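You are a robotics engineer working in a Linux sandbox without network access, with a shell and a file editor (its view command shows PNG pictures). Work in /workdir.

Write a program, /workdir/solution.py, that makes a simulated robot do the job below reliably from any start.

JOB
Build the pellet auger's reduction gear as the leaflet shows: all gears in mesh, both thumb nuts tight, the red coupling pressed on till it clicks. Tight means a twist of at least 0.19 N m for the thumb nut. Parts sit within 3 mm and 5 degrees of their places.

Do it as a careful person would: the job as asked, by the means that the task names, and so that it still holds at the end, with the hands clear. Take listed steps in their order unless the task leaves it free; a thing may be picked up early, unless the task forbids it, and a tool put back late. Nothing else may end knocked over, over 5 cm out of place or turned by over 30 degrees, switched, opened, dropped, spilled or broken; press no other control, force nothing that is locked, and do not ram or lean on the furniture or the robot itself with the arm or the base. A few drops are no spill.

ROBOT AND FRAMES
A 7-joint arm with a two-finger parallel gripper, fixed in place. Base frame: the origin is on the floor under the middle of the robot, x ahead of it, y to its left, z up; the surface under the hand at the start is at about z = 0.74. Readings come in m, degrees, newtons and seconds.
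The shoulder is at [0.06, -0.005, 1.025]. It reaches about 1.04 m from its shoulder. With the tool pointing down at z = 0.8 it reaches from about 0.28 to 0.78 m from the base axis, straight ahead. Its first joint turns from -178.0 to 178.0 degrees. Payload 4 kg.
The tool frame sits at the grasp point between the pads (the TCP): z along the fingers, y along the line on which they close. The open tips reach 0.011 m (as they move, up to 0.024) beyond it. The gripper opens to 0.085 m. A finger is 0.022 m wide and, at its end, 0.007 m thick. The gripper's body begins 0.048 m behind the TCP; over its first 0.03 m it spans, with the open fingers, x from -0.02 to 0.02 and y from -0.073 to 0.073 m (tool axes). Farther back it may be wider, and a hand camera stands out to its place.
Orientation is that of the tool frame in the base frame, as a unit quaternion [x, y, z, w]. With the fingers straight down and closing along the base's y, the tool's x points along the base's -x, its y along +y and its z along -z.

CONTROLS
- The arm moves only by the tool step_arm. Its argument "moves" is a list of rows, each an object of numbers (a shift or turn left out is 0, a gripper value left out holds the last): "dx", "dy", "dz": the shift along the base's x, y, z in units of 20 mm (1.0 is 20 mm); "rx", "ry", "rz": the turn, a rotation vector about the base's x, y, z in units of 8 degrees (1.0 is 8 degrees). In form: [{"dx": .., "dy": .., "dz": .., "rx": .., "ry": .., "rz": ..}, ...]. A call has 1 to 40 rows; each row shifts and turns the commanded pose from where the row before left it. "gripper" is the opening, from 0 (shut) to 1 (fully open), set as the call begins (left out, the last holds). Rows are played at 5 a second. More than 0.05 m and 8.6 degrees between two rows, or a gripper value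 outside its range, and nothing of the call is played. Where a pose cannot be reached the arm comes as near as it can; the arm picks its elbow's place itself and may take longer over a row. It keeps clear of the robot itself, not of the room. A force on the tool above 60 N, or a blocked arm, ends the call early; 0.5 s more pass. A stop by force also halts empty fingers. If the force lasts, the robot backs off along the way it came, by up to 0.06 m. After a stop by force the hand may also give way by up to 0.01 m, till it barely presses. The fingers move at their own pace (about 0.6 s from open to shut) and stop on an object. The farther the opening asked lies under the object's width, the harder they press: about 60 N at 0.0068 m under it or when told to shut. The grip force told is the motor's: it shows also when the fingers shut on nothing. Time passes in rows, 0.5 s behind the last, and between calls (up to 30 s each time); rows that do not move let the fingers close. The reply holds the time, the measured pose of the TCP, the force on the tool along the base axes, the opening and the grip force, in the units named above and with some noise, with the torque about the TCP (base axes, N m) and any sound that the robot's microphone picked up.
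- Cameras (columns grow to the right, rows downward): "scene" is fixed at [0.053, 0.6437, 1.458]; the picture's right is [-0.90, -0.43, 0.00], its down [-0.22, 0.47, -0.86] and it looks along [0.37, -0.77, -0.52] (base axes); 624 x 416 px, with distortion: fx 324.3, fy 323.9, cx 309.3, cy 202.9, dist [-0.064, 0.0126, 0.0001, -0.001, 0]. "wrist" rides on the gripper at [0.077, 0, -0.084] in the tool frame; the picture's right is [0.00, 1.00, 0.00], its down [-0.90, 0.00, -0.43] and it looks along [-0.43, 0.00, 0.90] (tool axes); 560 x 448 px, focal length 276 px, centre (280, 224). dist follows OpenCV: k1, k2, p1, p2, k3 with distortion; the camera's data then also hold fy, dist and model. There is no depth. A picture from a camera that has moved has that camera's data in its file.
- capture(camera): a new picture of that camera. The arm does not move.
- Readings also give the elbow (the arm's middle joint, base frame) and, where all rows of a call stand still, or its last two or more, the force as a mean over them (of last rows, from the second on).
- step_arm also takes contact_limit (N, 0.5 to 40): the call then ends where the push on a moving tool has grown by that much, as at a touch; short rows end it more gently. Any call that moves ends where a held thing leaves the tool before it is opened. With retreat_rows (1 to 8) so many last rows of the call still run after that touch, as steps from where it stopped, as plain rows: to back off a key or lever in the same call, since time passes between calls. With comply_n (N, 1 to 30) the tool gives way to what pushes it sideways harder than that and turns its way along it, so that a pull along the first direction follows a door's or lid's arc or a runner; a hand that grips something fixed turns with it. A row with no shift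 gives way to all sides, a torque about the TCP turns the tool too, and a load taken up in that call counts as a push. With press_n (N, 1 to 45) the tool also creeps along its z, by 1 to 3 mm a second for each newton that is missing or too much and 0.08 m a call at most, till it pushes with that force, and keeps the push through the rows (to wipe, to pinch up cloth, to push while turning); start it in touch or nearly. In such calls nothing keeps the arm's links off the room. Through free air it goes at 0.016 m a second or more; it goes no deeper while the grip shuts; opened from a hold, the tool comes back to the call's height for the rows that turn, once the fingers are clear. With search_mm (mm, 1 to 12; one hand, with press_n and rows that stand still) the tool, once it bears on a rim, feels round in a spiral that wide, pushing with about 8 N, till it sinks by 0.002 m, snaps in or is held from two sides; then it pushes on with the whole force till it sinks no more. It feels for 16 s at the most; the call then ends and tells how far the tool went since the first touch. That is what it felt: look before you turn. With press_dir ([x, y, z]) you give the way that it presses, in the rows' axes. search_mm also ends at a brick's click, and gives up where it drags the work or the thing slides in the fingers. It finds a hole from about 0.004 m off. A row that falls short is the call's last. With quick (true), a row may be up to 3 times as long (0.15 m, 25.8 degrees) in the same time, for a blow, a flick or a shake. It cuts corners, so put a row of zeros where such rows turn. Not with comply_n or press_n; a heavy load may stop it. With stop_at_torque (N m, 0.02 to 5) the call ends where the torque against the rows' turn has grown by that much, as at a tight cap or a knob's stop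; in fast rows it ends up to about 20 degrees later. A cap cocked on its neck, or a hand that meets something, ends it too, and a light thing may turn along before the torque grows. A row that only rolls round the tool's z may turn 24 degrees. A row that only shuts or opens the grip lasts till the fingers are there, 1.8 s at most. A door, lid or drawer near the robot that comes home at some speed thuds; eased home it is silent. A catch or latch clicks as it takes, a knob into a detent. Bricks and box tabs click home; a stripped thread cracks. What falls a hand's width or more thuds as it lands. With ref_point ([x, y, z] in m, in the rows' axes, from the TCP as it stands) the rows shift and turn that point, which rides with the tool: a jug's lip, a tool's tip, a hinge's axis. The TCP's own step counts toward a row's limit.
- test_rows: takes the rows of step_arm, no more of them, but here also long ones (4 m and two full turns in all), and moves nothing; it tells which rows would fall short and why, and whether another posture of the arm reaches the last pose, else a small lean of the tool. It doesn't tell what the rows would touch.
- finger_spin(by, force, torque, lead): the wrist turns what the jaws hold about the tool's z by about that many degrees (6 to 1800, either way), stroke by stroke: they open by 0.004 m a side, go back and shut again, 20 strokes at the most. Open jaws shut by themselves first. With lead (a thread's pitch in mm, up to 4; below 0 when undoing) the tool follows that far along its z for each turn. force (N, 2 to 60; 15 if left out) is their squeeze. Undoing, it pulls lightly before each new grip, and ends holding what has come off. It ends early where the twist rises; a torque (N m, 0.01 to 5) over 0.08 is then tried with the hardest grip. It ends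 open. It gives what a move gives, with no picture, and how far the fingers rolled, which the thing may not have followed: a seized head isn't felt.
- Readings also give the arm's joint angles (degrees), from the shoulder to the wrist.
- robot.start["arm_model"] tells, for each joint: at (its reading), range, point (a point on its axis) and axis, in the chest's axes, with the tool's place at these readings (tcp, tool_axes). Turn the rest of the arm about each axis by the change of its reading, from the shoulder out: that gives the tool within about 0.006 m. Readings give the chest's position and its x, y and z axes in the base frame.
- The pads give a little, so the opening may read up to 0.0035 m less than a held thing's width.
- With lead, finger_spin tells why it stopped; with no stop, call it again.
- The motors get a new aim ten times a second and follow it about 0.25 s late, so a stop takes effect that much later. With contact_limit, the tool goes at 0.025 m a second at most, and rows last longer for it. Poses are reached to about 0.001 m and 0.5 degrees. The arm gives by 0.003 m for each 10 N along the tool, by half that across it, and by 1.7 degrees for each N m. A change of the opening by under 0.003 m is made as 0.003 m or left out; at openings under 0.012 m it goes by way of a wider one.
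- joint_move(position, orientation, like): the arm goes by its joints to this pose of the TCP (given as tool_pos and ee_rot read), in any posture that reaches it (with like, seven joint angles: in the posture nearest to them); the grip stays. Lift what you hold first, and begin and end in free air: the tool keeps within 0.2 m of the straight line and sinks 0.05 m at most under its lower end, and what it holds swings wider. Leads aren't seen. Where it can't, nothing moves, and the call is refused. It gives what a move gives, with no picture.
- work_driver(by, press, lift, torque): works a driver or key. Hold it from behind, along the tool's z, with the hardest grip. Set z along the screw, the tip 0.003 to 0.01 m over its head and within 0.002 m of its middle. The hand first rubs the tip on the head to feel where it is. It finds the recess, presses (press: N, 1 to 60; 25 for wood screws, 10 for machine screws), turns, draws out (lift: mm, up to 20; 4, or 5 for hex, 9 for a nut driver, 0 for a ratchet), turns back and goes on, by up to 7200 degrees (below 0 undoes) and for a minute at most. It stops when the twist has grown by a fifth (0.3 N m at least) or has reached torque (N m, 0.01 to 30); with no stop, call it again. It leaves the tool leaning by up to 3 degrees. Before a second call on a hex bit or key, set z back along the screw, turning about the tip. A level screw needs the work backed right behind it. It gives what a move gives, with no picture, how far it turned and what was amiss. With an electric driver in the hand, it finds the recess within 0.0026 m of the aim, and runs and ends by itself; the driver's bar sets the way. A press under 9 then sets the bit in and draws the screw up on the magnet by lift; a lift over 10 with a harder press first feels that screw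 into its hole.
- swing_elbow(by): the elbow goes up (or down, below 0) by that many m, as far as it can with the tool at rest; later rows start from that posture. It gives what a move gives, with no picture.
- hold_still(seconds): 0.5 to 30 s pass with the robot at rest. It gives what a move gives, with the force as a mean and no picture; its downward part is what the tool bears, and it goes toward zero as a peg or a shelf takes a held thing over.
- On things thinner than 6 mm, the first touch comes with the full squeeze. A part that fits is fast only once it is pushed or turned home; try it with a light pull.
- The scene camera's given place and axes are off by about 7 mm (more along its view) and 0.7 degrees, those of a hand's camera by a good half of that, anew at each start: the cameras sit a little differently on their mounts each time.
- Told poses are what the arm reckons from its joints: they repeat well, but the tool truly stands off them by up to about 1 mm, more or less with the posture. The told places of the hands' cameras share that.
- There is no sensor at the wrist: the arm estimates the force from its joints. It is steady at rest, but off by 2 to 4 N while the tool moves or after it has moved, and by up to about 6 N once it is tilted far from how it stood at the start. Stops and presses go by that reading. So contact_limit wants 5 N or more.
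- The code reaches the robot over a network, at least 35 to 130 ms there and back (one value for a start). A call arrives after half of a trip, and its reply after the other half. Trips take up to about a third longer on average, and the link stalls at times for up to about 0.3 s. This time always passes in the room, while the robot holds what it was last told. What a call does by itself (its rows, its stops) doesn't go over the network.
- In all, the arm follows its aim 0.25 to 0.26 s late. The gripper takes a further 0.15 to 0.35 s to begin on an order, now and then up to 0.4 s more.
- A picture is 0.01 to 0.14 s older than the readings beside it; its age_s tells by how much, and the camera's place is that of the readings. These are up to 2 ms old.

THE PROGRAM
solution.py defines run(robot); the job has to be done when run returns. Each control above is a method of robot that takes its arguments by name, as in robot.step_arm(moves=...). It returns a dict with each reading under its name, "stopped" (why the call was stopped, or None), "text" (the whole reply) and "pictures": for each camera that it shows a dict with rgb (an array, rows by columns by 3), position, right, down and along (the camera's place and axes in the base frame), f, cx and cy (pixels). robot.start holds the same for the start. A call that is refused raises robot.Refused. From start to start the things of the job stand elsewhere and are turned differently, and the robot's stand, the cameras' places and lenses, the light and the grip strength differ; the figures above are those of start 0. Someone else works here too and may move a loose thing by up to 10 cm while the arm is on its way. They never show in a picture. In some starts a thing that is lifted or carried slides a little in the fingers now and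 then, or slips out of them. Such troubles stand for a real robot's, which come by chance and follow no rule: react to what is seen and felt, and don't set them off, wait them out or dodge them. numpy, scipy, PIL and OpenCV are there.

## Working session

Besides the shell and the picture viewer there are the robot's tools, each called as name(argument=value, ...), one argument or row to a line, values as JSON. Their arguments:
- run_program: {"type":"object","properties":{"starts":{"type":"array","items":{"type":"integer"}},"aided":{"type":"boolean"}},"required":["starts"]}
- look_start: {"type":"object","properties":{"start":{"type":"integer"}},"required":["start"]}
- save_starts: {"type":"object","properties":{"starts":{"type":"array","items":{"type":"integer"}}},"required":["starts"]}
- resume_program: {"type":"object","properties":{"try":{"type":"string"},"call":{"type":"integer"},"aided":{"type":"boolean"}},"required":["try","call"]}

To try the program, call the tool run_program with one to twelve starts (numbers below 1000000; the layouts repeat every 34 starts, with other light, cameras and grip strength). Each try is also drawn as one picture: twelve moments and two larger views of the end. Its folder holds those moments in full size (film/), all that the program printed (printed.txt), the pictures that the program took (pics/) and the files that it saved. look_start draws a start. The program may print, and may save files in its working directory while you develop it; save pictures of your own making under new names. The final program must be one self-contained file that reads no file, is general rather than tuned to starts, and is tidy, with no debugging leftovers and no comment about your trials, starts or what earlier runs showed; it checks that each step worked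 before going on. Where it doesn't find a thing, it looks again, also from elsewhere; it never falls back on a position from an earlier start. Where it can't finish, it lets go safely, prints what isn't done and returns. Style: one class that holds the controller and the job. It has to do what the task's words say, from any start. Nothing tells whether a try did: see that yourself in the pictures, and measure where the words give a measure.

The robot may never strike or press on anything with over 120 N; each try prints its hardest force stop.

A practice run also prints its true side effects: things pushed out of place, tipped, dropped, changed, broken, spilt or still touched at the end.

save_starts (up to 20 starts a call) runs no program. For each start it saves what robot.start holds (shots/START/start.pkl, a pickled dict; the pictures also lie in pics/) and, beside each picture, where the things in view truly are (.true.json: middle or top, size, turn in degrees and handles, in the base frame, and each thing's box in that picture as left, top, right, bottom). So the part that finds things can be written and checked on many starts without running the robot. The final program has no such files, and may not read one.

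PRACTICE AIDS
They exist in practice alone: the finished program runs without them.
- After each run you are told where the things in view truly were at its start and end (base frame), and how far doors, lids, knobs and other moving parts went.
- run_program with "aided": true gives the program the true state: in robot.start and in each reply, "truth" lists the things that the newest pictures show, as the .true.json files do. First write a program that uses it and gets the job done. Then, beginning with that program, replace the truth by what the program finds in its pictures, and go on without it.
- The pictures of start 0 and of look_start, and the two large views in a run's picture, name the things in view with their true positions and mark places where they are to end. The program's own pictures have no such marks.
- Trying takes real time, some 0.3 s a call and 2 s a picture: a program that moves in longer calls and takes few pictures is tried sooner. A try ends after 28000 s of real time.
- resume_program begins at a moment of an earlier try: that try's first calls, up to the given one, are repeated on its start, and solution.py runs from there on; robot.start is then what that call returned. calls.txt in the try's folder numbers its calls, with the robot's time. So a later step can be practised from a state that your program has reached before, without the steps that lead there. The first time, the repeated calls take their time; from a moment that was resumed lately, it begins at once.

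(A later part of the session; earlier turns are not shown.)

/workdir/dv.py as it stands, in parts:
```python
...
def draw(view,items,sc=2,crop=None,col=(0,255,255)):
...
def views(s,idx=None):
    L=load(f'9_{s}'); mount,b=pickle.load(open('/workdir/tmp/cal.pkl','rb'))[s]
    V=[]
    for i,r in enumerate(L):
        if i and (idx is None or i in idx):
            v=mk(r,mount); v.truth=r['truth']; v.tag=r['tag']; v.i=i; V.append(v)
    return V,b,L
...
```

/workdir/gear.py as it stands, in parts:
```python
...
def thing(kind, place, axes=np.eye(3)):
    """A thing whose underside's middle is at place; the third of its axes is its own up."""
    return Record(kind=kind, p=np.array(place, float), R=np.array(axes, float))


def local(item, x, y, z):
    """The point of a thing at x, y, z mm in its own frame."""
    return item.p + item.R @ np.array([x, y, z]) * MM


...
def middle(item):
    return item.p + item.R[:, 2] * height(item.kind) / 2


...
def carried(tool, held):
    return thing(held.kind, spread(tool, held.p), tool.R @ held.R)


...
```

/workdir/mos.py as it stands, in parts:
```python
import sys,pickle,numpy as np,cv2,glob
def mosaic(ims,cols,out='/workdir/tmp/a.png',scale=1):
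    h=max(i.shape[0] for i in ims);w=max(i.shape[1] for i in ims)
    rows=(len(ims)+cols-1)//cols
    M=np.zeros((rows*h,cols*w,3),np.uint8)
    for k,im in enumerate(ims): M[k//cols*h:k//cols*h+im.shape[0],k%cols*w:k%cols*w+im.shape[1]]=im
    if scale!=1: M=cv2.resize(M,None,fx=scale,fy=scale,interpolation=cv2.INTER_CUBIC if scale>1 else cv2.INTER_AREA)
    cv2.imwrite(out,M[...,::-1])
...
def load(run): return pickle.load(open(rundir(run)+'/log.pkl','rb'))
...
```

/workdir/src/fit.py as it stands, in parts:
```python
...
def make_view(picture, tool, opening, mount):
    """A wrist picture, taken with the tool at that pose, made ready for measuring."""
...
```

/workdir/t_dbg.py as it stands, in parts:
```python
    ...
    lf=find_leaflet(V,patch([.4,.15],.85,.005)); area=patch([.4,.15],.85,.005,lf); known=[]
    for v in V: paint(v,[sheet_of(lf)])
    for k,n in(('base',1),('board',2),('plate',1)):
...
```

```bash
cd /workdir && sed -i 's/\[sheet_of(lf)\]/sheet_of(lf)/' t_find.py t_dbg.py; grep -v "look v" runs/022_start3/trace.txt | cut -c1-330 | awk 'NR>28' | head -150
```

```text
  92.1  .49 step_ moves: 21, gripper: 1 p[0.4053 0.3791 0.9042] e[-0.  -0.2 -0.8] 0.4 F[-1.5 -0.8 -1.2] w0.0853 q[ 38  42  -7  73  -6  76 -44] 
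  95.5  .51 step_ moves: 13, gripper: 1 p[0.4053 0.3788 0.9041] e[-0.  -0.5 -0.9] 0.1 F[-1.4 -0.8  0.3] w0.0853 q[ 53  35  10  85  -6  60 -94] 
  95.5  find_pin  -> [<pin [0.2344 0.4998 0.7516] t0 m0.51>]
  95.5  find_pin  -> [<pin [0.5271 0.1209 0.7518] t0 m0.49>]
  95.5  find_parts [bearing,bearing] -> [<bearing [0.3339 0.3441 0.7399] t0 m0.61 q2.13>,<bearing [0.2311 0.2477 0.7402] t0 m0.53 q1.80>] cpu2.3
  95.5 loose [<pin [0.2344 0.4998 0.7516] t0 m0.51>,<pin [0.5271 0.1209 0.7518] t0 m0.49>,<bearing [0.3339 0.3441 0.7399] t0 m0.61 q2.13>,<bearing [0.2311 0.2477 0.7402] t0 m0.53 q1.80>] missing [] mount [-0.0001 -0.0012 -0.0106  0.0037  0.0079 -0.0015] cpu5.6
  95.5 fit_part <pin -19.2 6>
  95.5  inspect <pin [0.2344 0.4998 0.7516] t0 m0.51>
 104.3   .53 step_ moves: 21, gripper: 1 p[0.2846 0.4609 0.8939] e[ 0.2 -0.3 -1.2] 0.1 F[-0.3 -1.2  0.2] w0.0853 q[ 50  38 -24  85  16  60  -6] 
 106.9   .55 step_ moves: 9, gripper: 1 p[0.1707 0.5007 0.8949] e[-0.3  0.4 -0.2] 0.1 F[-0.1  0.   0. ] w0.0853 q[ 63  38 -23  85  16  60 -19] 
 106.9   find_pin  -> [<pin [0.234  0.4995 0.7519] t0 m0.48>]
 106.9   find_parts [] -> []
 106.9  inspect -> <pin [0.234  0.4995 0.7519] t0 m0.48>
 106.9  plan  -> <plan c0.01 skew0 tilt0 held[-0.   0.  43.5] w8 lift0.0 q[86. -0. 48. -4.] goal[0.4466 0.3967 0.746 ] gt0 q[81.  0. 50.  5.]>
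 106.9  pick <pin [0.234  0.4995 0.7519] t0 m0.48>
 110.3   .57 step_ moves: 7, gripper: 0.21 p[0.2345 0.4998 0.8448] e[ 0.2  0.2 -0.2] 0.3 F[-0.   0.8 -0.6] w0.0185 q[ 59  44 -21  84  17  56 -17] 
 111.3   .59 step_ moves: 1 p[0.2343 0.4999 0.8408] e[-0.2 -0.1 -0.2] 0.3 F[-1.3 -1.5  0.5] w0.0185 q[ 59  44 -20  85  17  55 -18] 
 113.9   .60 step_ moves: 10, contact_limit: 8 p[0.2349 0.4999 0.7948] e[ 0.4 -0.1 -0.6] 0.2 F[-1.4  0.3  1.2] w0.0185 q[ 59  48 -19  87  18  49 -18] 
 114.9   .61 step_ moves: 2 p[0.235  0.5    0.7951] e[ 0.5  0.  -0.3] 0.2 F[-1.3  0.3  1.3] w0.0185 q[ 59  48 -19  87  18  49 -18] 
 116.1   .62 step_ moves: 1, gripper: 0.0 p[0.235  0.5    0.7951] F[-1.5  0.4  1.4] w0.0076 q[ 59  48 -19  87  18  49 -18] 
 117.8   .63 step_ moves: 5 p[0.2342 0.5004 0.8152] e[-0.5  0.4 -0.1] 0.0 L32.0 F[-1.1 -1.1 -3.2] w0.0076 q[ 59  46 -20  86  18  52 -18] 
 119.0   .64 step_ moves: 3 p[0.2339 0.5    0.8403] e[-0.7 -0.1  0.1] 0.0 L57.1 F[-1.2 -0.6 -1.8] w0.0076 q[ 58  44 -20  85  17  55 -17] 
 119.0   fit_held v28 -> <held pin [-4.7 -0.2 47.3] a0.0 m0.37>
 119.0  line_up 
 122.4   .66 step_ moves: 13 p[0.4497 0.3999 0.8251] e[ 0.  -0.3 -0.2] 0.5 L37.8 F[-0.7  0.2 -1.2] w0.0076 q[ 37  47 -16  80  15  55  -5] 
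 122.4   fit_held v29 -> <held pin [-4.7 -0.3 47.3] a-0.0 m0.31>
 122.4   check_base [v29] -> True <base [0.4352 0.4117 0.74  ] t0 y126.4 m0.52>
 124.1   .68 step_ moves: 4 p[0.4492 0.3993 0.8094] e[-0.5 -0.5 -0.9] 0.3 L22.1 F[ 0.4 -0.2  0.3] w0.0076 q[ 37  49 -16  80  15  54  -5] 
 124.1   fit_held v30 -> <held pin [-2.9 -0.3 51. ] a-0.0 m0.40>
 124.1   check_base [v30] -> True <base [0.4354 0.4117 0.74  ] t0 y126.4 m0.47>
 125.6   .70 step_ moves: 3 p[0.4486 0.3987 0.8098] e[-0.2  0.4 -0.2] 0.3 L18.8 F[ 0.1  0.6 -0.1] w0.0076 q[ 37  48 -16  80  15  54  -5] 
 125.6  lower 
 127.6   .71 step_ moves: 6, contact_limit: 6 p[0.4487 0.3989 0.7989] e[-0.1  0.5  3.2] 0.0 L7.9 F[-1.6 -0.7  2.2] w0.0076 q[ 37  50 -16  80  15  52  -5] stopped in row 6: the force on the tool changed by as much as was asked; the commanded pose now lies on the row's line, as far along as the tool got
 129.8   .72 step_ moves: 8, press_n: 9, comply_n: 2 p[0.4486 0.3988 0.7989] L7.9 F[-2.5 -2.   7.6] w0.0076 q[ 37  49 -16  81  15  52  -5] 
 131.2   .73 step_ moves: 2, contact_limit: 6 p[0.4486 0.3988 0.7989] e[0.  0.  3.4] 0.3 L7.9 F[ 0.2 -1.9  0.9] w0.0076 q[ 37  49 -16  80  15  52  -5] stopped in row 2: the force on the tool changed by as much as was asked; the commanded pose now lies on the row's line, as far along as the tool got
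 133.4   .74 step_ moves: 8, press_n: 9, comply_n: 2 p[0.4485 0.3988 0.7989] L7.9 F[-1.1 -3.   8.1] w0.0076 q[ 37  49 -16  81  15  52  -5] 
 134.4   .75 step_ moves: 2, contact_limit: 6 p[0.4485 0.3988 0.7989] e[0.  0.  3.4] 0.0 L7.9 F[-2.3 -4.3 13.9] w0.0076 q[ 37  49 -16  81  15  52  -5] 
 136.6   .76 step_ moves: 8, press_n: 9, comply_n: 2 p[0.4484 0.3987 0.7989] L7.9 F[-0.  -1.9  9.1] w0.0076 q[ 37  49 -16  81  15  52  -5] 
 137.9   .77 step_ moves: 2, contact_limit: 6 p[0.4477 0.3977 0.7988] e[-0.7 -1.   3.3] 0.2 L7.7 F[-0.8 -1.   0.5] w0.0076 q[ 37  49 -16  81  15  51  -5] stopped in row 2: the force on the tool changed by as much as was asked; the commanded pose now lies on the row's line, as far along as the tool got
 140.2   .78 step_ moves: 8, press_n: 9, comply_n: 2 p[0.4473 0.397  0.789 ] L-2.0 F[-1.7 -2.5  5.7] w0.0076 q[ 37  50 -16  81  15  51  -5] 
 140.2  lower -> True
 141.8  .79 step_ moves: 1, gripper: 0.18 p[0.4472 0.3969 0.7889] F[-0.9 -1.4  1.1] w0.016 q[ 37  50 -16  81  15  51  -5] 
 141.8  seen_height 
 143.7   .80 step_ moves: 6, gripper: 0.59 p[0.4469 0.3961 0.8346] e[-0.4 -0.9 -4.4] 0.0 F[ 0.4 -0.8 -1. ] w0.05 q[ 36  46 -16  80  14  56  -4] 
 143.7   check_base [v31] -> True <base [0.4353 0.4118 0.74  ] t0 y126.5 m0.55>
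 143.7   find_on_axis [v31] -> <pin [0.4465 0.3967 0.7454] t0 m0.44>
 143.7  seen_height -> 5.392
 143.7 fit_part <pin 19.2 6>
 143.7  inspect <pin [0.5271 0.1209 0.7518] t0 m0.49>
 147.1   .82 step_ moves: 13, gripper: 1 p[0.4925 0.1741 0.8952] e[ 0.3  0.5 -0.1] 0.3 F[-1.5  1.1 -0.2] w0.0853 q[ 16  31  -8  95   5  55 -12] 
 149.9   .84 step_ moves: 10, gripper: 1 p[0.5233 0.0577 0.8947] e[-0.1  0.  -0.6] 0.3 F[-1.2 -0.1 -1. ] w0.0853 q[ 2 30 -8 96  5 54  4] 
 149.9   find_pin  -> [<pin [0.5273 0.121  0.7517] t0 m0.49>]
 149.9   find_parts [] -> []
 149.9  inspect -> <pin [0.5273 0.121  0.7517] t0 m0.49>
 149.9  plan  -> <plan c0.00 skew0 tilt0 held[-0.  -0.  43.5] w8 lift0.0 q[98. -0. 41.  3.] goal[0.4239 0.4273 0.746 ] gt0 q[79.  0. 51.  2.]>
 149.9  pick <pin [0.5273 0.121  0.7517] t0 m0.49>
 153.1   .86 step_ moves: 7, gripper: 0.21 p[0.5273 0.1209 0.8444] e[ 0.1  0.1 -0.4] 0.2 F[-0.9 -0.6  0.5] w0.0181 q[ 9 37 -8 96  6 48 -2] 
 154.0   .88 step_ moves: 1 p[0.5272 0.121  0.8401] e[ 0.  -0.  -0.6] 0.2 F[-0.6 -0.3  0.9] w0.0181 q[ 9 37 -8 96  6 48 -2] 
 156.7   .89 step_ moves: 10, contact_limit: 8 p[0.527  0.1213 0.7952] e[-0.2  0.3 -0. ] 0.2 F[ 0.1 -0.7  1.2] w0.0181 q[10 42 -7 98  7 41 -2] 
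 157.7   .90 step_ moves: 2 p[0.5275 0.1207 0.7956] e[ 0.3 -0.3  0.4] 0.4 F[-0.4 -0.3  0.1] w0.0181 q[10 41 -7 98  7 41 -2] 
 159.1   .91 step_ moves: 1, gripper: 0.0 p[0.5276 0.1207 0.7956] F[-0.5 -0.4  0.1] w0.0076 q[10 41 -7 98  7 41 -2] 
 160.7   .92 step_ moves: 5 p[0.5275 0.1206 0.8159] e[ 0.1 -0.2  0.5] 0.0 L32.0 F[ 0.2 -1.2 -2.1] w0.0076 q[10 39 -7 97  7 44 -2] 
 162.0   .93 step_ moves: 3 p[0.5273 0.1209 0.8411] e[-0.1  0.1  0.5] 0.0 L57.2 F[-0.9 -0.9 -2.3] w0.0076 q[10 37 -8 96  6 47 -2] 
 162.0   fit_held v35 -> <held pin [-5.2 -0.1 48.1] a-0.0 m0.30>
 162.0  line_up 
 166.6   .95 step_ moves: 19 p[0.4266 0.4312 0.8259] e[-0.5 -0.1 -0.2] 0.4 L37.8 F[-0.4 -0.2 -0.6] w0.0076 q[ 42  48 -15  78  13  56  -7] 
 166.6   fit_held v36 -> <held pin [-5.3 -0.1 48. ] a-0.0 m0.26>
 166.6   check_base [v36] -> True <base [0.4352 0.4116 0.74  ] t0 y126.4 m0.53>
 168.3   .97 step_ moves: 4 p[0.4272 0.4313 0.8106] e[-0.   0.2 -0.4] 0.3 L22.6 F[-0.9 -0.7  0.2] w0.0076 q[ 42  49 -14  78  13  55  -7] 
 168.3   fit_held v37 -> <held pin [-2.3 -0.1 48.2] a6.5 m0.40>
 168.3   check_base [v37] -> True <base [0.4352 0.4111 0.74  ] t0 y126.4 m0.45>
 169.8   .99 step_ moves: 3 p[0.429  0.4326 0.8067] e[0.3 0.1 0. ] 0.2 L19.0 F[-1.1  0.7 -0.4] w0.0076 q[ 43  54 -14  68  12  66  -6] 
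 169.8  lower 
 171.6   .100 step_ moves: 6, contact_limit: 6 p[0.4284 0.4322 0.7987] e[-0.4 -0.3  6.6] 0.0 L11.0 F[-0.6 -0.3  0.5] w0.0076 q[ 43  54 -14  69  12  65  -6] stopped in row 6: the force on the tool changed by as much as was asked; the commanded pose now lies on the row's line, as far along as the tool got
 173.8   .101 step_ moves: 8, press_n: 9, comply_n: 2 p[0.4273 0.4312 0.7933] L5.6 F[-2.2 -2.   6. ] w0.0076 q[ 43  55 -14  69  12  64  -7] 
 173.8  lower -> True
 175.5  .102 step_ moves: 1, gripper: 0.18 p[0.4273 0.4312 0.7932] F[-0.8 -0.  -0.4] w0.0164 q[ 43  55 -14  70  12  64  -7] 
 175.5  seen_height 
 177.3   .103 step_ moves: 6, gripper: 0.59 p[0.4276 0.4312 0.838 ] e[ 0.3  0.  -5.3] 0.1 F[-0.8  0.  -1.7] w0.0504 q[ 43  52 -14  67  12  69  -6] 
 177.3   check_base [v38] -> True <base [0.4355 0.412  0.74  ] t0 y126.3 m0.54>
 177.3   find_on_axis [v38] -> <pin [0.4243 0.4275 0.7455] t0 m0.43>
 177.3  seen_height -> 5.462
 177.3 fit_part <bearing -57.5 11>
 177.3  inspect <bearing [0.3339 0.3441 0.7399] t0 m0.61 q2.13>
 180.1   .105 step_ moves: 10, gripper: 1 p[0.3683 0.2916 0.8592] e[-0.5  0.3  0.3] 0.2 F[-0.6  0.5 -0.9] w0.0853 q[ 32  30 -16 106  11  46  -2] 
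 182.9   .107 step_ moves: 10, gripper: 1 p[0.2744 0.3653 0.8588] e[ 0.  -0.1 -0.1] 0.2 F[-0.4 -1.3 -0.5] w0.0853 q[ 48  30 -16 106  11  45 -18] 
 182.9   find_parts [bearing] -> [<bearing [0.3335 0.3443 0.7392] t0 m0.54 q2.13>]
 182.9  inspect -> <bearing [0.3335 0.3443 0.7392] t0 m0.54 q2.13>
 182.9  plan  -> <plan c1.65 skew0 tilt0 held[-0.  -0.  27.1] w26 lift2.0 q[107.  -0.  32.  -7.] goal[0.4696 0.3657 0.751 ] gt0 q[83.  0. 48. 39.]>
 182.9  pick <bearing [0.3335 0.3443 0.7392] t0 m0.54 q2.13>
 185.9   .109 step_ moves: 7, gripper: 0.42 p[0.3333 0.3441 0.7964] e[-0.2 -0.2  0.2] 0.2 F[-0.3 -0.6  0.4] w0.0357 q[ 43  38 -12 106  13  37 -18] 
 186.9   .111 step_ moves: 1 p[0.3345 0.3438 0.7918] e[ 0.2 -0.2 -0.4] 0.2 F[-1.2 -0.9  0.3] w0.0357 q[ 43  39 -12 106  13  36 -18] 
 188.9   .112 step_ moves: 6, contact_limit: 8 p[0.3345 0.3435 0.7662] e[ 0.2 -0.5 -0. ] 0.4 F[-1.3 -1.9  1.2] w0.0357 q[ 44  42 -11 107  13  32 -19] 
 189.9   .113 step_ moves: 2 p[0.3339 0.3443 0.7663] e[-0.4  0.3  0.1] 0.2 F[-1.  -1.3  0. ] w0.0357 q[ 44  42 -11 107  14  32 -18] 
 191.2   .114 step_ moves: 1, gripper: 0.0 p[0.334  0.3444 0.7663] F[-1.1 -1.4  0.1] w0.0256 q[ 44  42 -11 107  14  32 -18] 
 192.8   .115 step_ moves: 5 p[0.335  0.3441 0.7865] e[ 0.9 -0.1  0.2] 0.1 L19.4 F[-0.1 -0.3 -1.3] w0.0256 q[ 43  39 -12 107  13  35 -18] 
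 194.0   .116 step_ moves: 3 p[0.3348 0.3435 0.8115] e[ 0.4 -0.7  0.2] 0.2 L44.4 F[-0.6  0.6 -1.2] w0.0256 q[ 43  36 -13 106  12  39 -17] 
 194.0   fit_held v42 -> <held bearing [-0.   0.2 26.5] a-0.0 m0.45>
 194.0  line_up 
 197.1   .118 step_ moves: 11 p[0.4691 0.3662 0.8039] e[-0.3  0.4 -0.6] 0.2 L37.4 F[-0.6 -1.2  0.2] w0.0256 q[ 30  49 -22  82  21  53  24] 
 197.1   fit_held v43 -> <held bearing [-0.1 -0.1 26.8] a-0.1 m0.44>
 197.1   check_base [v43] -> True <base [0.4354 0.4117 0.74  ] t0 y126.3 m0.64>
 198.8   .120 step_ moves: 4 p[0.4691 0.3659 0.7903] e[-0.4  0.4  0.5] 0.6 L23.5 F[-0.8 -0.4  0.5] w0.0256 q[ 30  50 -22  83  21  50  24] 
 198.8   fit_held v44 -> <held bearing [ 0.1 -0.1 26.1] a-0.1 m0.44>
 198.8   check_base [v44] -> True <base [0.4354 0.4117 0.74  ] t0 y126.3 m0.56>
 200.3   .122 step_ moves: 3 p[0.4701 0.3653 0.7849] e[ 0.5  0.  -0.2] 0.2 L18.8 F[-0.9 -0.2  0. ] w0.0256 q[ 30  51 -21  83  21  51  24] 
 200.3  lower 
 201.6   .123 step_ moves: 3, contact_limit: 6 p[0.47   0.3653 0.7811] e[0.3 0.  3.4] 0.1 L15.0 F[-2.4 -1.6  5. ] w0.0256 q[ 30  51 -21  83  22  50  24] 
 218.4   .124 step_ moves: 8, press_n: 9, search_mm: 4 p[0.469  0.3644 0.7802] L14.1 F[-1.5 -0.4  7.9] w0.0256 q[ 30  51 -21  84  22  49  23] the tool went since the first touch: [-0.0008, -0.0009, -0.0011]
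 218.4  lower -> True
 220.0  .125 step_ moves: 1, gripper: 0.4 p[0.4688 0.3643 0.7801] F[-1.2  0.5 -0.1] w0.034 q[ 30  51 -21  84  22  49  23] 
 220.0  press_home 14.08
 221.0   .126 step_ moves: 2 p[0.4665 0.3646 0.7866] e[-2.4  0.2 -4.7] 0.6 F[-1.9  0.1 -1.9] w0.034 q[ 30  50 -21  84  21  50  23] 
 222.3   .127 step_ moves: 1, gripper: 0.0 p[0.4665 0.3647 0.7867] F[-1.8  0.2 -1.9] w0.0 q[ 30  50 -21  83  21  50  23] 
 223.3   .128 step_ moves: 2 p[0.4694 0.3645 0.7913] e[-0.1 -0.9 -0. ] 0.3 F[-2.1  0.2 -1. ] w0.0 q[ 29  50 -22  83  21  51  24] 
 225.1   .129 step_ moves: 5, contact_limit: 6 p[0.4695 0.3654 0.7854] e[ 0.  -0.   4.2] 0.3 F[-1.2 -1.   0.6] w0.0 q[ 30  51 -21  83  21  50  24] stopped in row 5: the force on the tool changed by as much as was asked; the commanded pose now lies on the row's line, as far along as the tool got
 225.1   push 0.7832 30
 226.1    .130 step_ moves: 2 p[0.4695 0.3654 0.7854] F[-2.1 -1.8  3.6] w0.0 q[ 30  51 -21  83  21  50  24] 
 227.1    .131 step_ moves: 2 p[0.4695 0.3655 0.7853] F[-3.4 -3.2  8.8] w0.0 q[ 30  51 -21  83  21  50  24] 
 228.1    .132 step_ moves: 2 p[0.4695 0.3655 0.7853] F[-4.  -4.  12.2] w0.0 q[ 30  51 -21  83  21  50  24] 
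 229.2    .133 step_ moves: 2 p[0.4699 0.3658 0.7845] F[-4.8 -3.7 15.2] w0.0 q[ 30  51 -21  83  21  50  24] 
 230.2    .134 step_ moves: 2 p[0.4699 0.3658 0.7844] F[-4.4 -3.5 18. ] w0.0 q[ 30  51 -21  83  22  50  23] 
 231.2    .135 step_ moves: 2 p[0.4697 0.366  0.7832] F[-4.6 -4.1 21.9] w0.0 q[ 30  51 -21  83  22  50  23] 
 232.2    .136 step_ moves: 2 p[0.4697 0.3661 0.7827] F[-5.2 -5.  24.2] w0.0 q[ 30  51 -21  83  22  50  23] 
 233.3    .137 step_ moves: 2 p[0.4697 0.3661 0.7827] F[-4.8 -4.5 27.8] w0.0 q[ 30  51 -21  83  22  50  23] 
 234.3    .138 step_ moves: 2 p[0.4697 0.366  0.7827] F[-4.9 -2.8 29. ] w0.0 q[ 30  51 -21  83  22  49  23] 
 235.3    .139 step_ moves: 2 p[0.4697 0.366  0.7827] F[-5.3 -3.2 30.7] w0.0 q[ 30  51 -21  83  22  49  23] 
 237.1    .140 step_ moves: 6 p[0.4693 0.3652 0.783 ] e[-0.2 -0.2 -0.2] 0.5 F[-1.3  0.9 -0.5] w0.0 q[ 30  51 -21  83  21  50  24] 
 237.1   push -> 0.7827
 237.1  press_home -> 10.48
 237.1  seen_height 
 239.2   .141 step_ moves: 7, gripper: 0.59 p[0.4693 0.3654 0.8365] e[-0.1  0.1  0.2] 0.2 F[-0.6 -0.8 -0.3] w0.0504 q[ 29  46 -22  81  20  57  25] 
 239.2   check_base [v45] -> True <base [0.4352 0.4112 0.74  ] t0 y126.1 m0.70>
 239.2   find_on_axis [v45] -> <bearing [0.4695 0.3654 0.7498] t0 m0.50>
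 239.2  seen_height -> 9.838
 239.2 fit_part <bearing 57.5 11>
 239.2  inspect <bearing [0.2311 0.2477 0.7402] t0 m0.53 q1.80>
 242.6   .143 step_ moves: 13, gripper: 1 p[0.2691 0.1972 0.8591] e[-0.4 -0.3 -0.1] 0.5 F[ 0.2 -1.  -0.5] w0.0853 q[ 26  17 -20 131  10  34   2] 
 246.0   .145 step_ moves: 13, gripper: 1 p[0.1702 0.2642 0.8592] e[ 0.  -0.6  0. ] 0.4 F[ 0.2 -1.1 -0.4] w0.0853 q[ 49  17 -22 130  12  34 -24] 
 246.0   find_parts [bearing] -> [<bearing [0.2304 0.2476 0.7392] t0 m0.51 q2.05>]
 246.0  inspect -> <bearing [0.2304 0.2476 0.7392] t0 m0.51 q2.05>
 246.0  plan  -> <plan c1.63 skew0 tilt0 held[-0.   0.  27.1] w26 lift2.0 q[133.  -0.  15.   4.] goal[0.4013 0.4577 0.751 ] gt0 q[77.  0. 51. 28.]>
 246.0  pick <bearing [0.2304 0.2476 0.7392] t0 m0.51 q2.05>
 249.3   .147 step_ moves: 9, gripper: 0.42 p[0.2299 0.2469 0.7966] e[-0.5 -0.7  0.4] 0.3 F[-0.4  0.   0.5] w0.0357 q[ 43  28 -16 132  20  22 -16] 
 250.3   .149 step_ moves: 1 p[0.2312 0.248  0.7921] e[-0.1  0.5 -0.1] 0.3 F[-0.8 -0.5  0.3] w0.0357 q[ 43  29 -16 132  20  21 -16] 
 252.2   .150 step_ moves: 6, contact_limit: 8 p[0.2314 0.2477 0.7666] e[0.1 0.2 0.4] 0.3 F[-0.5 -0.8  0.5] w0.0357 q[ 48  33 -10 133  23  15 -19] 
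 253.2   .151 step_ moves: 2 p[0.2316 0.2476 0.7666] e[0.3 0.1 0.4] 0.3 F[-0.8 -1.3 -0.4] w0.0357 q[ 47  33 -11 134  23  15 -18] 
 254.4   .152 step_ moves: 1, gripper: 0.0 p[0.2316 0.2476 0.7665] F[-0.7 -1.3 -0.4] w0.0256 q[ 47  33 -11 134  23  15 -18] 
 256.0   .153 step_ moves: 5 p[0.2308 0.2472 0.7865] e[-0.6 -0.3  0.1] 0.1 L19.1 F[-1.2 -1.9 -1.4] w0.0256 q[ 44  30 -14 133  21  19 -17] 
 257.2   .154 step_ moves: 3 p[0.2308 0.2475 0.8118] e[-0.4  0.1  0.4] 0.0 L44.4 F[-0.6 -0.7 -1.9] w0.0256 q[ 41  26 -18 132  18  25 -14] 
```

```bash
cd /workdir && cat > tr.sh <<'E'
#!/bin/bash
# tr.sh RUN START [from to] : compact trace
f=$(ls -d /workdir/runs/$(printf %03d $((10#$1)))_start$2)/trace.txt
awk -v a=${3:-0} -v b=${4:-99999} '$1>=a && $1<=b' $f | grep -v "look v" | sed -E 's/ q\[[-0-9 ]+\] / /; s/step_ moves: /m/; s/stopped in row ([0-9]+): the force on the tool changed by as much as was asked.*/TOUCH\1/; s/contact_limit/cl/; s/gripper/g/; s/\[ +/[/g; s/ +\]/]/g; s/([0-9.]) +([-0-9])/\1 \2/g; s/0\.([0-9])/.\1/g' | cut -c1-${W:-260}
E
chmod +x tr.sh; ./tr.sh 22 3 257; ./tr.sh 22 9 95 | grep -v "^ *[0-9.]* *\.[0-9]* m" | cut -c1-200
```

```text
 257.2   .154 m3 p[.2308 .2475 .8118] e[-.4 .1 .4] .0 L44.4 F[-.6 -.7 -1.9] w.0256 
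 257.2   fit_held v49 -> <held bearing [-2.2 -.4 27.] a-7.0 m.46>
 257.2  line_up 
 261.1   .156 m15 p[.4018 .4563 .8048] e[.3 -.2 -.3] .3 L37.7 F[-.8 -.2 -.2] w.0256 
 261.1   fit_held v50 -> <held bearing [-1.4 -.3 28.1] a-1.7 m.51>
 261.1   check_base [v50] -> True <base [.435 .411 .74] t0 y126.0 m.61>
 262.8   .158 m4 p[.4012 .4578 .7906] e[-.3 -.2 -.5] .3 L22.5 F[-.6 -.9 -.8] w.0256 
 262.8   fit_held v51 -> <held bearing [-1.6 -.4 28.3] a-1.7 m.49>
 262.8   check_base [v51] -> True <base [.4355 .4105 .74] t0 y126.1 m.48>
 264.3   .160 m3 p[.4022 .4573 .7866] e[0. -.4 -.7] .2 L18.3 F[-.1 -1. -.3] w.0256 
 264.3  lower 
 265.5   .161 m3, cl: 6 p[.4016 .4578 .7812] e[-.6 .2 1.] .2 L12.9 F[-2.6 -1.5 1.8] w.0256 
 265.5  lower -> True
 266.8  .162 m1, g: .4 p[.4017 .4577 .7799] F[-2. -.8 1.5] w.0332 
 266.8  press_home 12.91
 267.6   .163 m1 p[.4024 .4579 .7893] e[.5 .2 -.8] .2 F[-1.5 -.7 -.7] w.0332 
 269.0   .164 m1, g: .0 p[.4024 .4579 .7894] F[-1.4 -.7 -.6] w.0 
 27.0   .165 m2 p[.4015 .4574 .7902] e[-.2 .4 .1] .5 F[.2 .5 -2.4] w.0 
 271.4   .166 m4, cl: 6 p[.402 .457 .7866] e[.3 0. 5.4] .1 F[-1. -.5 1.5] w.0 TOUCH4
 271.4   push .7832 30
 272.4    .167 m2 p[.402 .457 .7865] F[-1.6 -1.6 4.6] w.0 
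 273.4    .168 m2 p[.4021 .4571 .7864] F[-3.1 -3.6 9.6] w.0 
 274.5    .169 m2 p[.4021 .4571 .7864] F[-4. -4.9 12.7] w.0 
 275.5    .170 m2 p[.402 .457 .7863] F[-4.2 -5.1 16.9] w.0 
 276.5    .171 m2 p[.402 .457 .7863] F[-4.7 -6.2 2.4] w.0 
 277.5    .172 m2 p[.4019 .457 .7863] F[-5.9 -7.7 25.2] w.0 
 278.6    .173 m2 p[.4019 .4569 .7862] F[-7.4 -8. 28.3] w.0 
 279.6    .174 m2 p[.4019 .4569 .7862] F[-6.5 -6.9 29.4] w.0 
 28.6    .175 m2 p[.4019 .4569 .7862] F[-6.8 -7.4 31.2] w.0 
 281.6    .176 m2 p[.4018 .4568 .7861] F[-5.9 -6.8 32.] w.0 
 283.7    .177 m7 p[.402 .4569 .7864] e[0. -.1 -.2] 1.1 F[-1. -1. 1.2] w.0 
 283.7   push -> .7861
 283.7  press_home -> 13.88
 283.7  seen_height 
 285.7   .178 m7, g: .59 p[.4019 .4568 .8364] e[-.1 -.1 0.] .1 F[-1.3 -1.3 -.9] w.0504 
 285.7   check_base [v52] -> True <base [.4351 .4109 .74] t0 y126.1 m.64>
 285.7   find_on_axis [v52] -> <bearing [.4013 .4579 .7527] t0 m.56>
 285.7  seen_height -> 12.66
 287.7 .180 m6 p[.4017 .4566 .9165] e[-.3 -.3 .1] .0 F[-1.6 -2.1 -1.2] w.0504 
  96.4  find_pin  -> [<pin [.5787 .1575 .752] t1 m.59>]
  96.4  find_pin  -> [<pin [.2707 .4657 .7518] t0 m.61>]
  96.4  find_parts [bearing,bearing] -> [<bearing [.0216 .5605 .7402] t0 m.73 q2.43>,<bearing [.5684 .0846 .7521] t0 m.68 q2.28>] cpu2.3
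  96.4 loose [<pin [.5787 .1575 .752] t1 m.59>,<pin [.2707 .4657 .7518] t0 m.61>,<bearing [.0216 .5605 .7402] t0 m.73 q2.43>,<bearing [.5684 .0846 .7521] t0 m.68 q2.28>] missing [] mount [.0008 -.0019
  96.4 fit_part <pin -19.2 6>
  96.4  inspect <pin [.5787 .1575 .752] t1 m.59>
 106.3   find_pin  -> [<pin [.5785 .1577 .7518] t0 m.63>]
 106.3   find_parts [] -> []
 106.3  inspect -> <pin [.5785 .1577 .7518] t0 m.63>
 106.3  plan  -> <plan c.01 skew0 tilt0 held[-0. 0. 43.5] w8 lift.0 q[84. 0. 49. -4.] goal[.4681 .3432 .746] gt0 q[86. 0. 47. 5.]>
 106.3  pick <pin [.5785 .1577 .7518] t0 m.63>
 117.8   fit_held v28 -> <held pin [-4.1 -.1 46.9] a.0 m.46>
 117.8  line_up 
 121.7   fit_held v29 -> <held pin [-3.9 -.2 46.7] a.0 m.48>
 121.7   check_base [v29] -> True <base [.482 .3294 .74] t0 y-44.9 m.65>
 123.2   fit_held v30 -> <held pin [-2.1 -.5 5.2] a.0 m.52>
 123.2   check_base [v30] -> True <base [.4819 .3294 .74] t0 y-44.9 m.63>
 124.5  lower 
 126.6  lower -> True
 127.7  seen_height 
 129.5   check_base [v31] -> True <base [.4817 .3294 .74] t0 y-45.0 m.68>
 129.5   find_on_axis [v31] -> <pin [.4679 .3432 .7458] t0 m.61>
 129.5  seen_height -> 5.842
 129.5 fit_part <pin 19.2 6>
 129.5  inspect <pin [.2707 .4657 .7518] t0 m.61>
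 134.9   find_pin  -> [<pin [.2711 .4654 .7518] t0 m.58>]
 134.9   find_parts [] -> []
 134.9  inspect -> <pin [.2711 .4654 .7518] t0 m.58>
 134.9  plan  -> <plan c.00 skew0 tilt0 held[0. 0. 43.5] w8 lift.0 q[91. 0. 45. 3.] goal[.4953 .3159 .746] gt0 q[85. 0. 48. -6.]>
 134.9  pick <pin [.2711 .4654 .7518] t0 m.58>
 146.1   fit_held v35 -> <held pin [-1.7 -.1 44.3] a-1.4 m.58>
 146.1  line_up 
 15.3   fit_held v36 -> <held pin [-2.2 -.2 44.3] a-1.4 m.54>
 15.3   check_base [v36] -> True <base [.4815 .3298 .74] t0 y-44.9 m.62>
 151.8   fit_held v37 -> <held pin [-1.9 -.4 43.9] a-1.4 m.50>
 151.8   check_base [v37] -> True <base [.4815 .3298 .74] t0 y-44.9 m.60>
 153.1  lower 
 157.4  lower -> True
 158.6  seen_height 
 16.6   check_base [v38] -> True <base [.4815 .3297 .74] t0 y-44.9 m.67>
 16.6   find_on_axis [v38] -> <pin [.4951 .3164 .7456] t0 m.61>
 16.6  seen_height -> 5.635
 16.6 fit_part <bearing -57.5 11>
 16.6  inspect <bearing [.5684 .0846 .7521] t0 m.68 q2.28>
 165.9   find_parts [bearing] -> [<bearing [.5682 .0846 .752] t0 m.70 q2.39>]
 165.9  inspect -> <bearing [.5682 .0846 .752] t0 m.70 q2.39>
 165.9  plan  -> <plan c1.66 skew0 tilt0 held[-0. -0. 27.1] w26 lift2.0 q[91. -0. 43. 5.] goal[.4408 .3703 .751] gt0 q[87. -0. 45. -44.]>
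 165.9  pick <bearing [.5682 .0846 .752] t0 m.70 q2.39>
 176.3   fit_held v42 -> <held bearing [-.8 -.3 27.3] a-.0 m.60>
 176.3  line_up 
 18.9   fit_held v43 -> <held bearing [-.5 -.5 27.4] a-.0 m.61>
 18.9   check_base [v43] -> True <base [.4818 .3296 .74] t0 y-44.9 m.72>
 182.5   fit_held v44 -> <held bearing [-.8 -.5 27.3] a-.1 m.57>
 182.5   check_base [v44] -> True <base [.4819 .3296 .74] t0 y-44.9 m.67>
 183.8  lower 
 185.4  lower -> True
 186.5  press_home 14.32
 19.9   push .7832 30
 201.3   push -> .7834
 201.3  press_home -> 11.18
 201.3  seen_height 
 203.2   check_base [v45] -> True <base [.4819 .3295 .74] t0 y-44.9 m.76>
 203.2   find_on_axis [v45] -> <bearing [.4409 .3706 .7509] t0 m.77>
 203.2  seen_height -> 1.85
 203.2 fit_part <bearing 57.5 11>
 203.2  inspect <bearing [.0216 .5605 .7402] t0 m.73 q2.43>
 21.4   find_parts [bearing] -> [<bearing [.0216 .5605 .7398] t0 m.71 q2.49>]
 21.4  inspect -> <bearing [.0216 .5605 .7398] t0 m.71 q2.49>
 21.4  plan  -> <plan c1.63 skew0 tilt0 held[0. 0. 27.1] w26 lift2.0 q[80. -0. 49. -4.] goal[.5227 .289 .751] gt0 q[84. -0. 47. -32.]>
 21.4  pick <bearing [.0216 .5605 .7398] t0 m.71 q2.49>
 221.1   fit_held v49 -> <held bearing [-.3 .1 27.7] a-.1 m.56>
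 221.1  line_up 
 227.4   fit_held v50 -> <held bearing [-.9 -.1 27.4] a-.1 m.60>
 227.4   check_base [v50] -> True <base [.4814 .3301 .74] t0 y-44.9 m.69>
 229.0   fit_held v51 -> <held bearing [-.8 -.2 27.3] a-.1 m.57>
 229.0   check_base [v51] -> True <base [.4814 .3301 .74] t0 y-44.9 m.66>
 23.4  lower 
 249.1  lower -> True
 25.7  press_home 13.72
 257.2   push .7832 30
 27.4   push -> .7835
 27.4  press_home -> 11.28
 27.4  seen_height 
 272.4   check_base [v52] -> True <base [.4815 .3301 .74] t0 y-44.8 m.78>
 272.4   find_on_axis [v52] -> <bearing [.5224 .2892 .7503] t0 m.76>
 272.4  seen_height -> 1.34
```

```bash
cd /workdir && sed -i 's|s/0\\.(\[0-9\])/.\\1/g|s/([^0-9])0\\.([0-9])/\\1.\\2/g|' tr.sh && tail -1 tr.sh && cat dv.py | head -60
```

```text
awk -v a=${3:-0} -v b=${4:-99999} '$1>=a && $1<=b' $f | grep -v "look v" | sed -E 's/ q\[[-0-9 ]+\] / /; s/step_ moves: /m/; s/stopped in row ([0-9]+): the force on the tool changed by as much as was asked.*/TOUCH\1/; s/contact_limit/cl/; s/gripper/g/; s/\[ +/[/g; s/ +\]/]/g; s/([0-9.]) +([-0-9])/\1 \2/g; s/([^0-9])0\.([0-9])/\1.\2/g' | cut -c1-${W:-260}
from gear import *
from mos import load,mosaic,rundir
import time,pickle
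np.set_printoptions(precision=2,suppress=True,linewidth=170)
NAME={'gear base':'base','sealed bearing':'bearing','axle pin':'pin','double gear':'double gear','short spacer':'short spacer','long spacer':'long spacer','brass gear wheel':'wheel','motor pinion':'pinion','bearing plate':'plate','thumb nut':'nut','drive coupling':'coupling','parts board':'board'}
STARTS=(0,3,5,9,12,16,21,24,28,33)
def draw(view,items,sc=2,crop=None,col=(0,255,255)):
    im=cv2.resize(view.rgb,None,fx=sc,fy=sc,interpolation=cv2.INTER_CUBIC)
    for it in items:
        for p in pieces_of(it):
            rows=outline(p.kind,(view.eye-p.p)@p.R,1.5); u,v,z=project(view,p.p+rows[:,:3]@p.R.T)
            for a,b in zip((u+.5)*sc-.5,(v+.5)*sc-.5):
                if 0<=a<im.shape[1]-1 and 0<=b<im.shape[0]-1: im[int(b):int(b)+2,int(a):int(a)+2]=col
    if crop is not None:
        P,h=crop; u,v,z=project(view,P); H=int(h*sc); im=cv2.copyMakeBorder(im,H,H,H,H,0); u=int(np.clip(u,0,559)*sc); v=int(np.clip(v,0,ROWS-1)*sc); im=im[v:v+2*H,u:u+2*H].copy()
    return im
def tool_of(r): return Record(p=np.array(r['tool_pos']),R=Rotation.from_quat(r['ee_rot']).as_matrix())
def mk(r,mount):
    v=make_view(r['pictures']['wrist'],tool_of(r),r['gripper_width'],mount); v.tool=tool_of(r); return v
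def near_views(V,p,n=5): return sorted([v for v in V if in_sight(v,p)],key=lambda v:np.linalg.norm(v.eye-p))[:n]
def views(s,idx=None):
    L=load(f'9_{s}'); mount,b=pickle.load(open('/workdir/tmp/cal.pkl','rb'))[s]
    V=[]
    for i,r in enumerate(L):
        if i and (idx is None or i in idx):
            v=mk(r,mount); v.truth=r['truth']; v.tag=r['tag']; v.i=i; V.append(v)
    return V,b,L
def ortho(V,org,R,w,h,res,mode='best'):
    x,y=np.meshgrid(np.arange(-w/2,w/2,res),np.arange(h/2,-h/2,-res)); P=org+x[...,None]*R[:,0]+y[...,None]*R[:,1]
    out=np.zeros(P.shape,np.uint8); best=np.full(x.shape,-1.)
    for v in V:
        u,w_,z=project(v,P); im=cv2.remap(v.rgb,u.astype('f4'),w_.astype('f4'),cv2.INTER_CUBIC)
        q=np.where(in_sight(v,P),unit(v.eye-P)[...,2],-1); m=q>best; out[m]=im[m]; best[m]=q[m]
    return out
```

```bash
cd /workdir && cat >> dv.py <<'E'
def runviews(run,start,idx=None):
    """views of a job run, by number; each with .state, .tool, .truth"""
    f=open(f'/workdir/runs/{run:03d}_start{start}/views.pkl','rb'); V={}
    while True:
        try: d=pickle.load(f)
        except Exception: break
        if idx is None or d['n'] in idx:
            v=make_view(d['picture'],d['tool'],d['opening'],d['state']['mount']); v.__dict__.update(n=d['n'],t=d['t'],tool=d['tool'],opening=d['opening'],state=d['state'],truth=d['truth']); V[d['n']]=v
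    return V
def sheet(ims,cols,path='/workdir/tmp/a.png',labels=None):
    h=max(i.shape[0] for i in ims); w=max(i.shape[1] for i in ims); rows=-(-len(ims)//cols); out=np.zeros((rows*h,cols*w,3),np.uint8)
    for k,i in enumerate(ims):
        i=i.copy()
        if labels: cv2.putText(i,str(labels[k]),(3,14),0,.5,(255,255,0),1)
        out[k//cols*h:k//cols*h+i.shape[0],k%cols*w:k%cols*w+i.shape[1]]=i
    cv2.imwrite(path,out[...,::-1])
E
cat > tmp/s1.py <<'E'
import sys; sys.path.insert(0,'/workdir')
from dv import *
ims=[]
for s in (3,9):
    V=runviews(22,s,(27,28,29,30,35))
    h=V[28].state['held']; print(h.p,V[28].state['mount'])
    for n in (28,29,30,35):
        v=V[n]; h=V[28 if n<35 else 35].state['held']; it=carried(v.tool,h)
        ims.append(draw(v,[it],4,(middle(it),55)))
sheet(ims,4)
E
python3 tmp/s1.py
```

```text
[-0.   -0.    0.04] [-0.   -0.   -0.01  0.    0.01 -0.  ]
[-0.    0.    0.04] [ 0. -0.  0. -0.  0.  0.]
```

View /workdir/tmp/a.png

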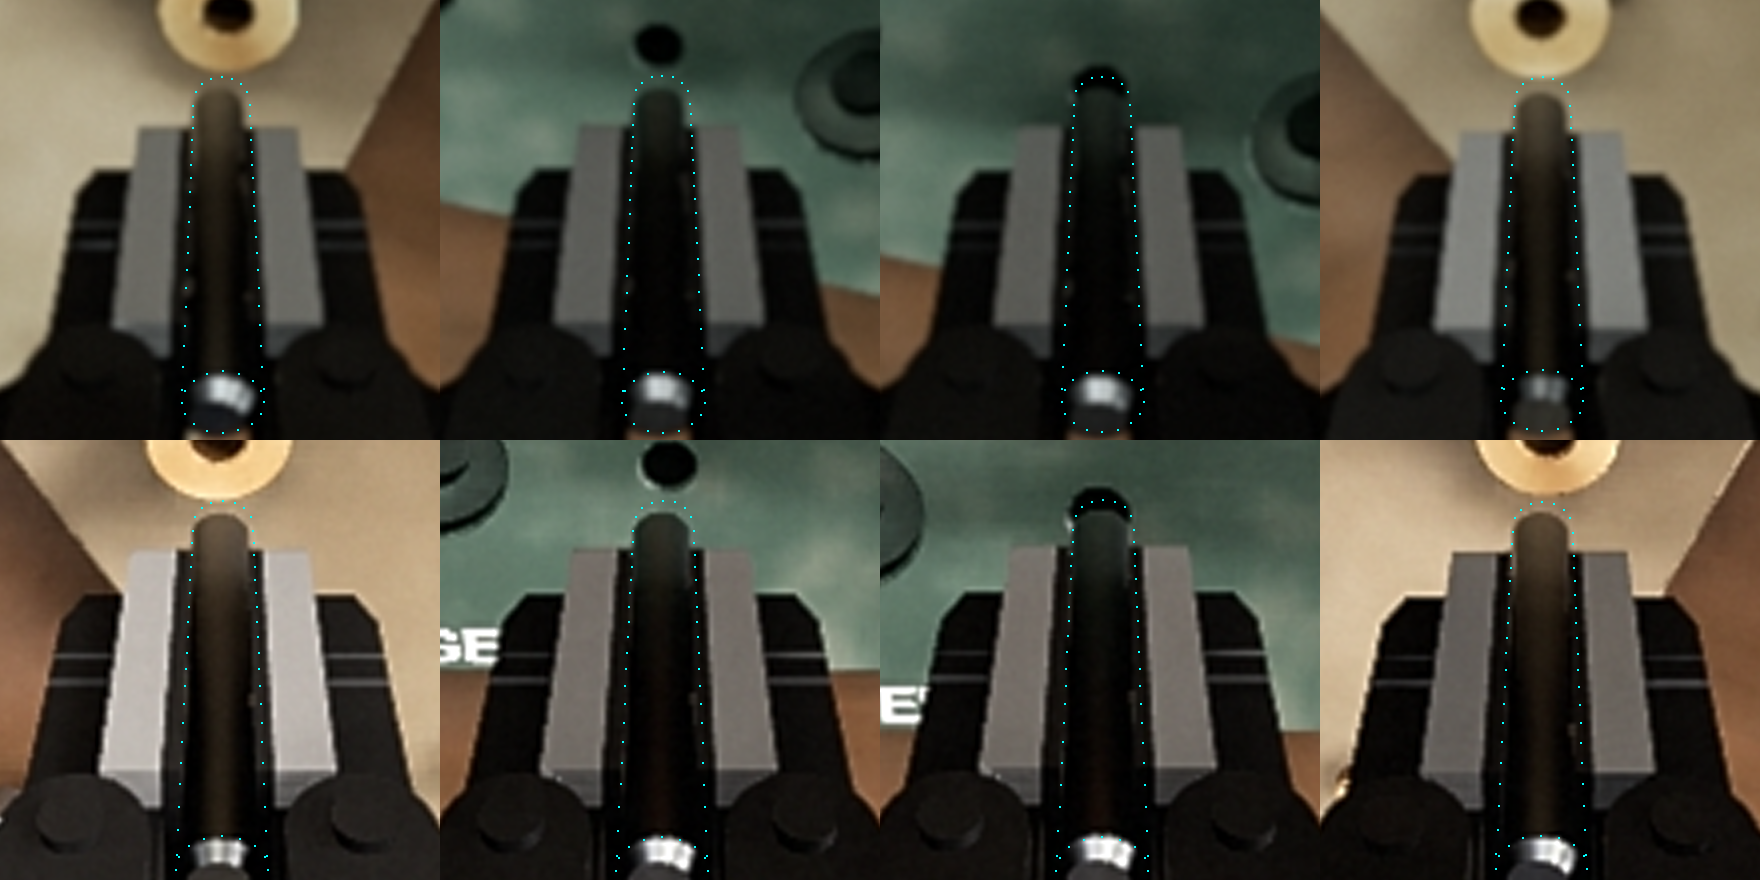

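```bash
cd /workdir && cat > tmp/s1.py <<'E'
import sys; sys.path.insert(0,'/workdir')
from dv import *
ims=[]
for s in (3,9):
    V=runviews(22,s,(25,26,27,31,38))
    for n in (25,27,31,38):
        v=V[n]; st=v.state
        if n<28: it=min([p for p in V[27].state['loose'] if p.kind=='pin'],key=lambda p:np.linalg.norm(p.p-v.tool.p))
        else: it=thing('pin',local(st['base'],-19.2 if n==31 else 19.2,0,6))
        ims.append(draw(v,[it] if n!=25 else [],8,(local(it,0,0,52),27)))
sheet(ims,4)
E
python3 tmp/s1.py
```

```text
(no output)
```

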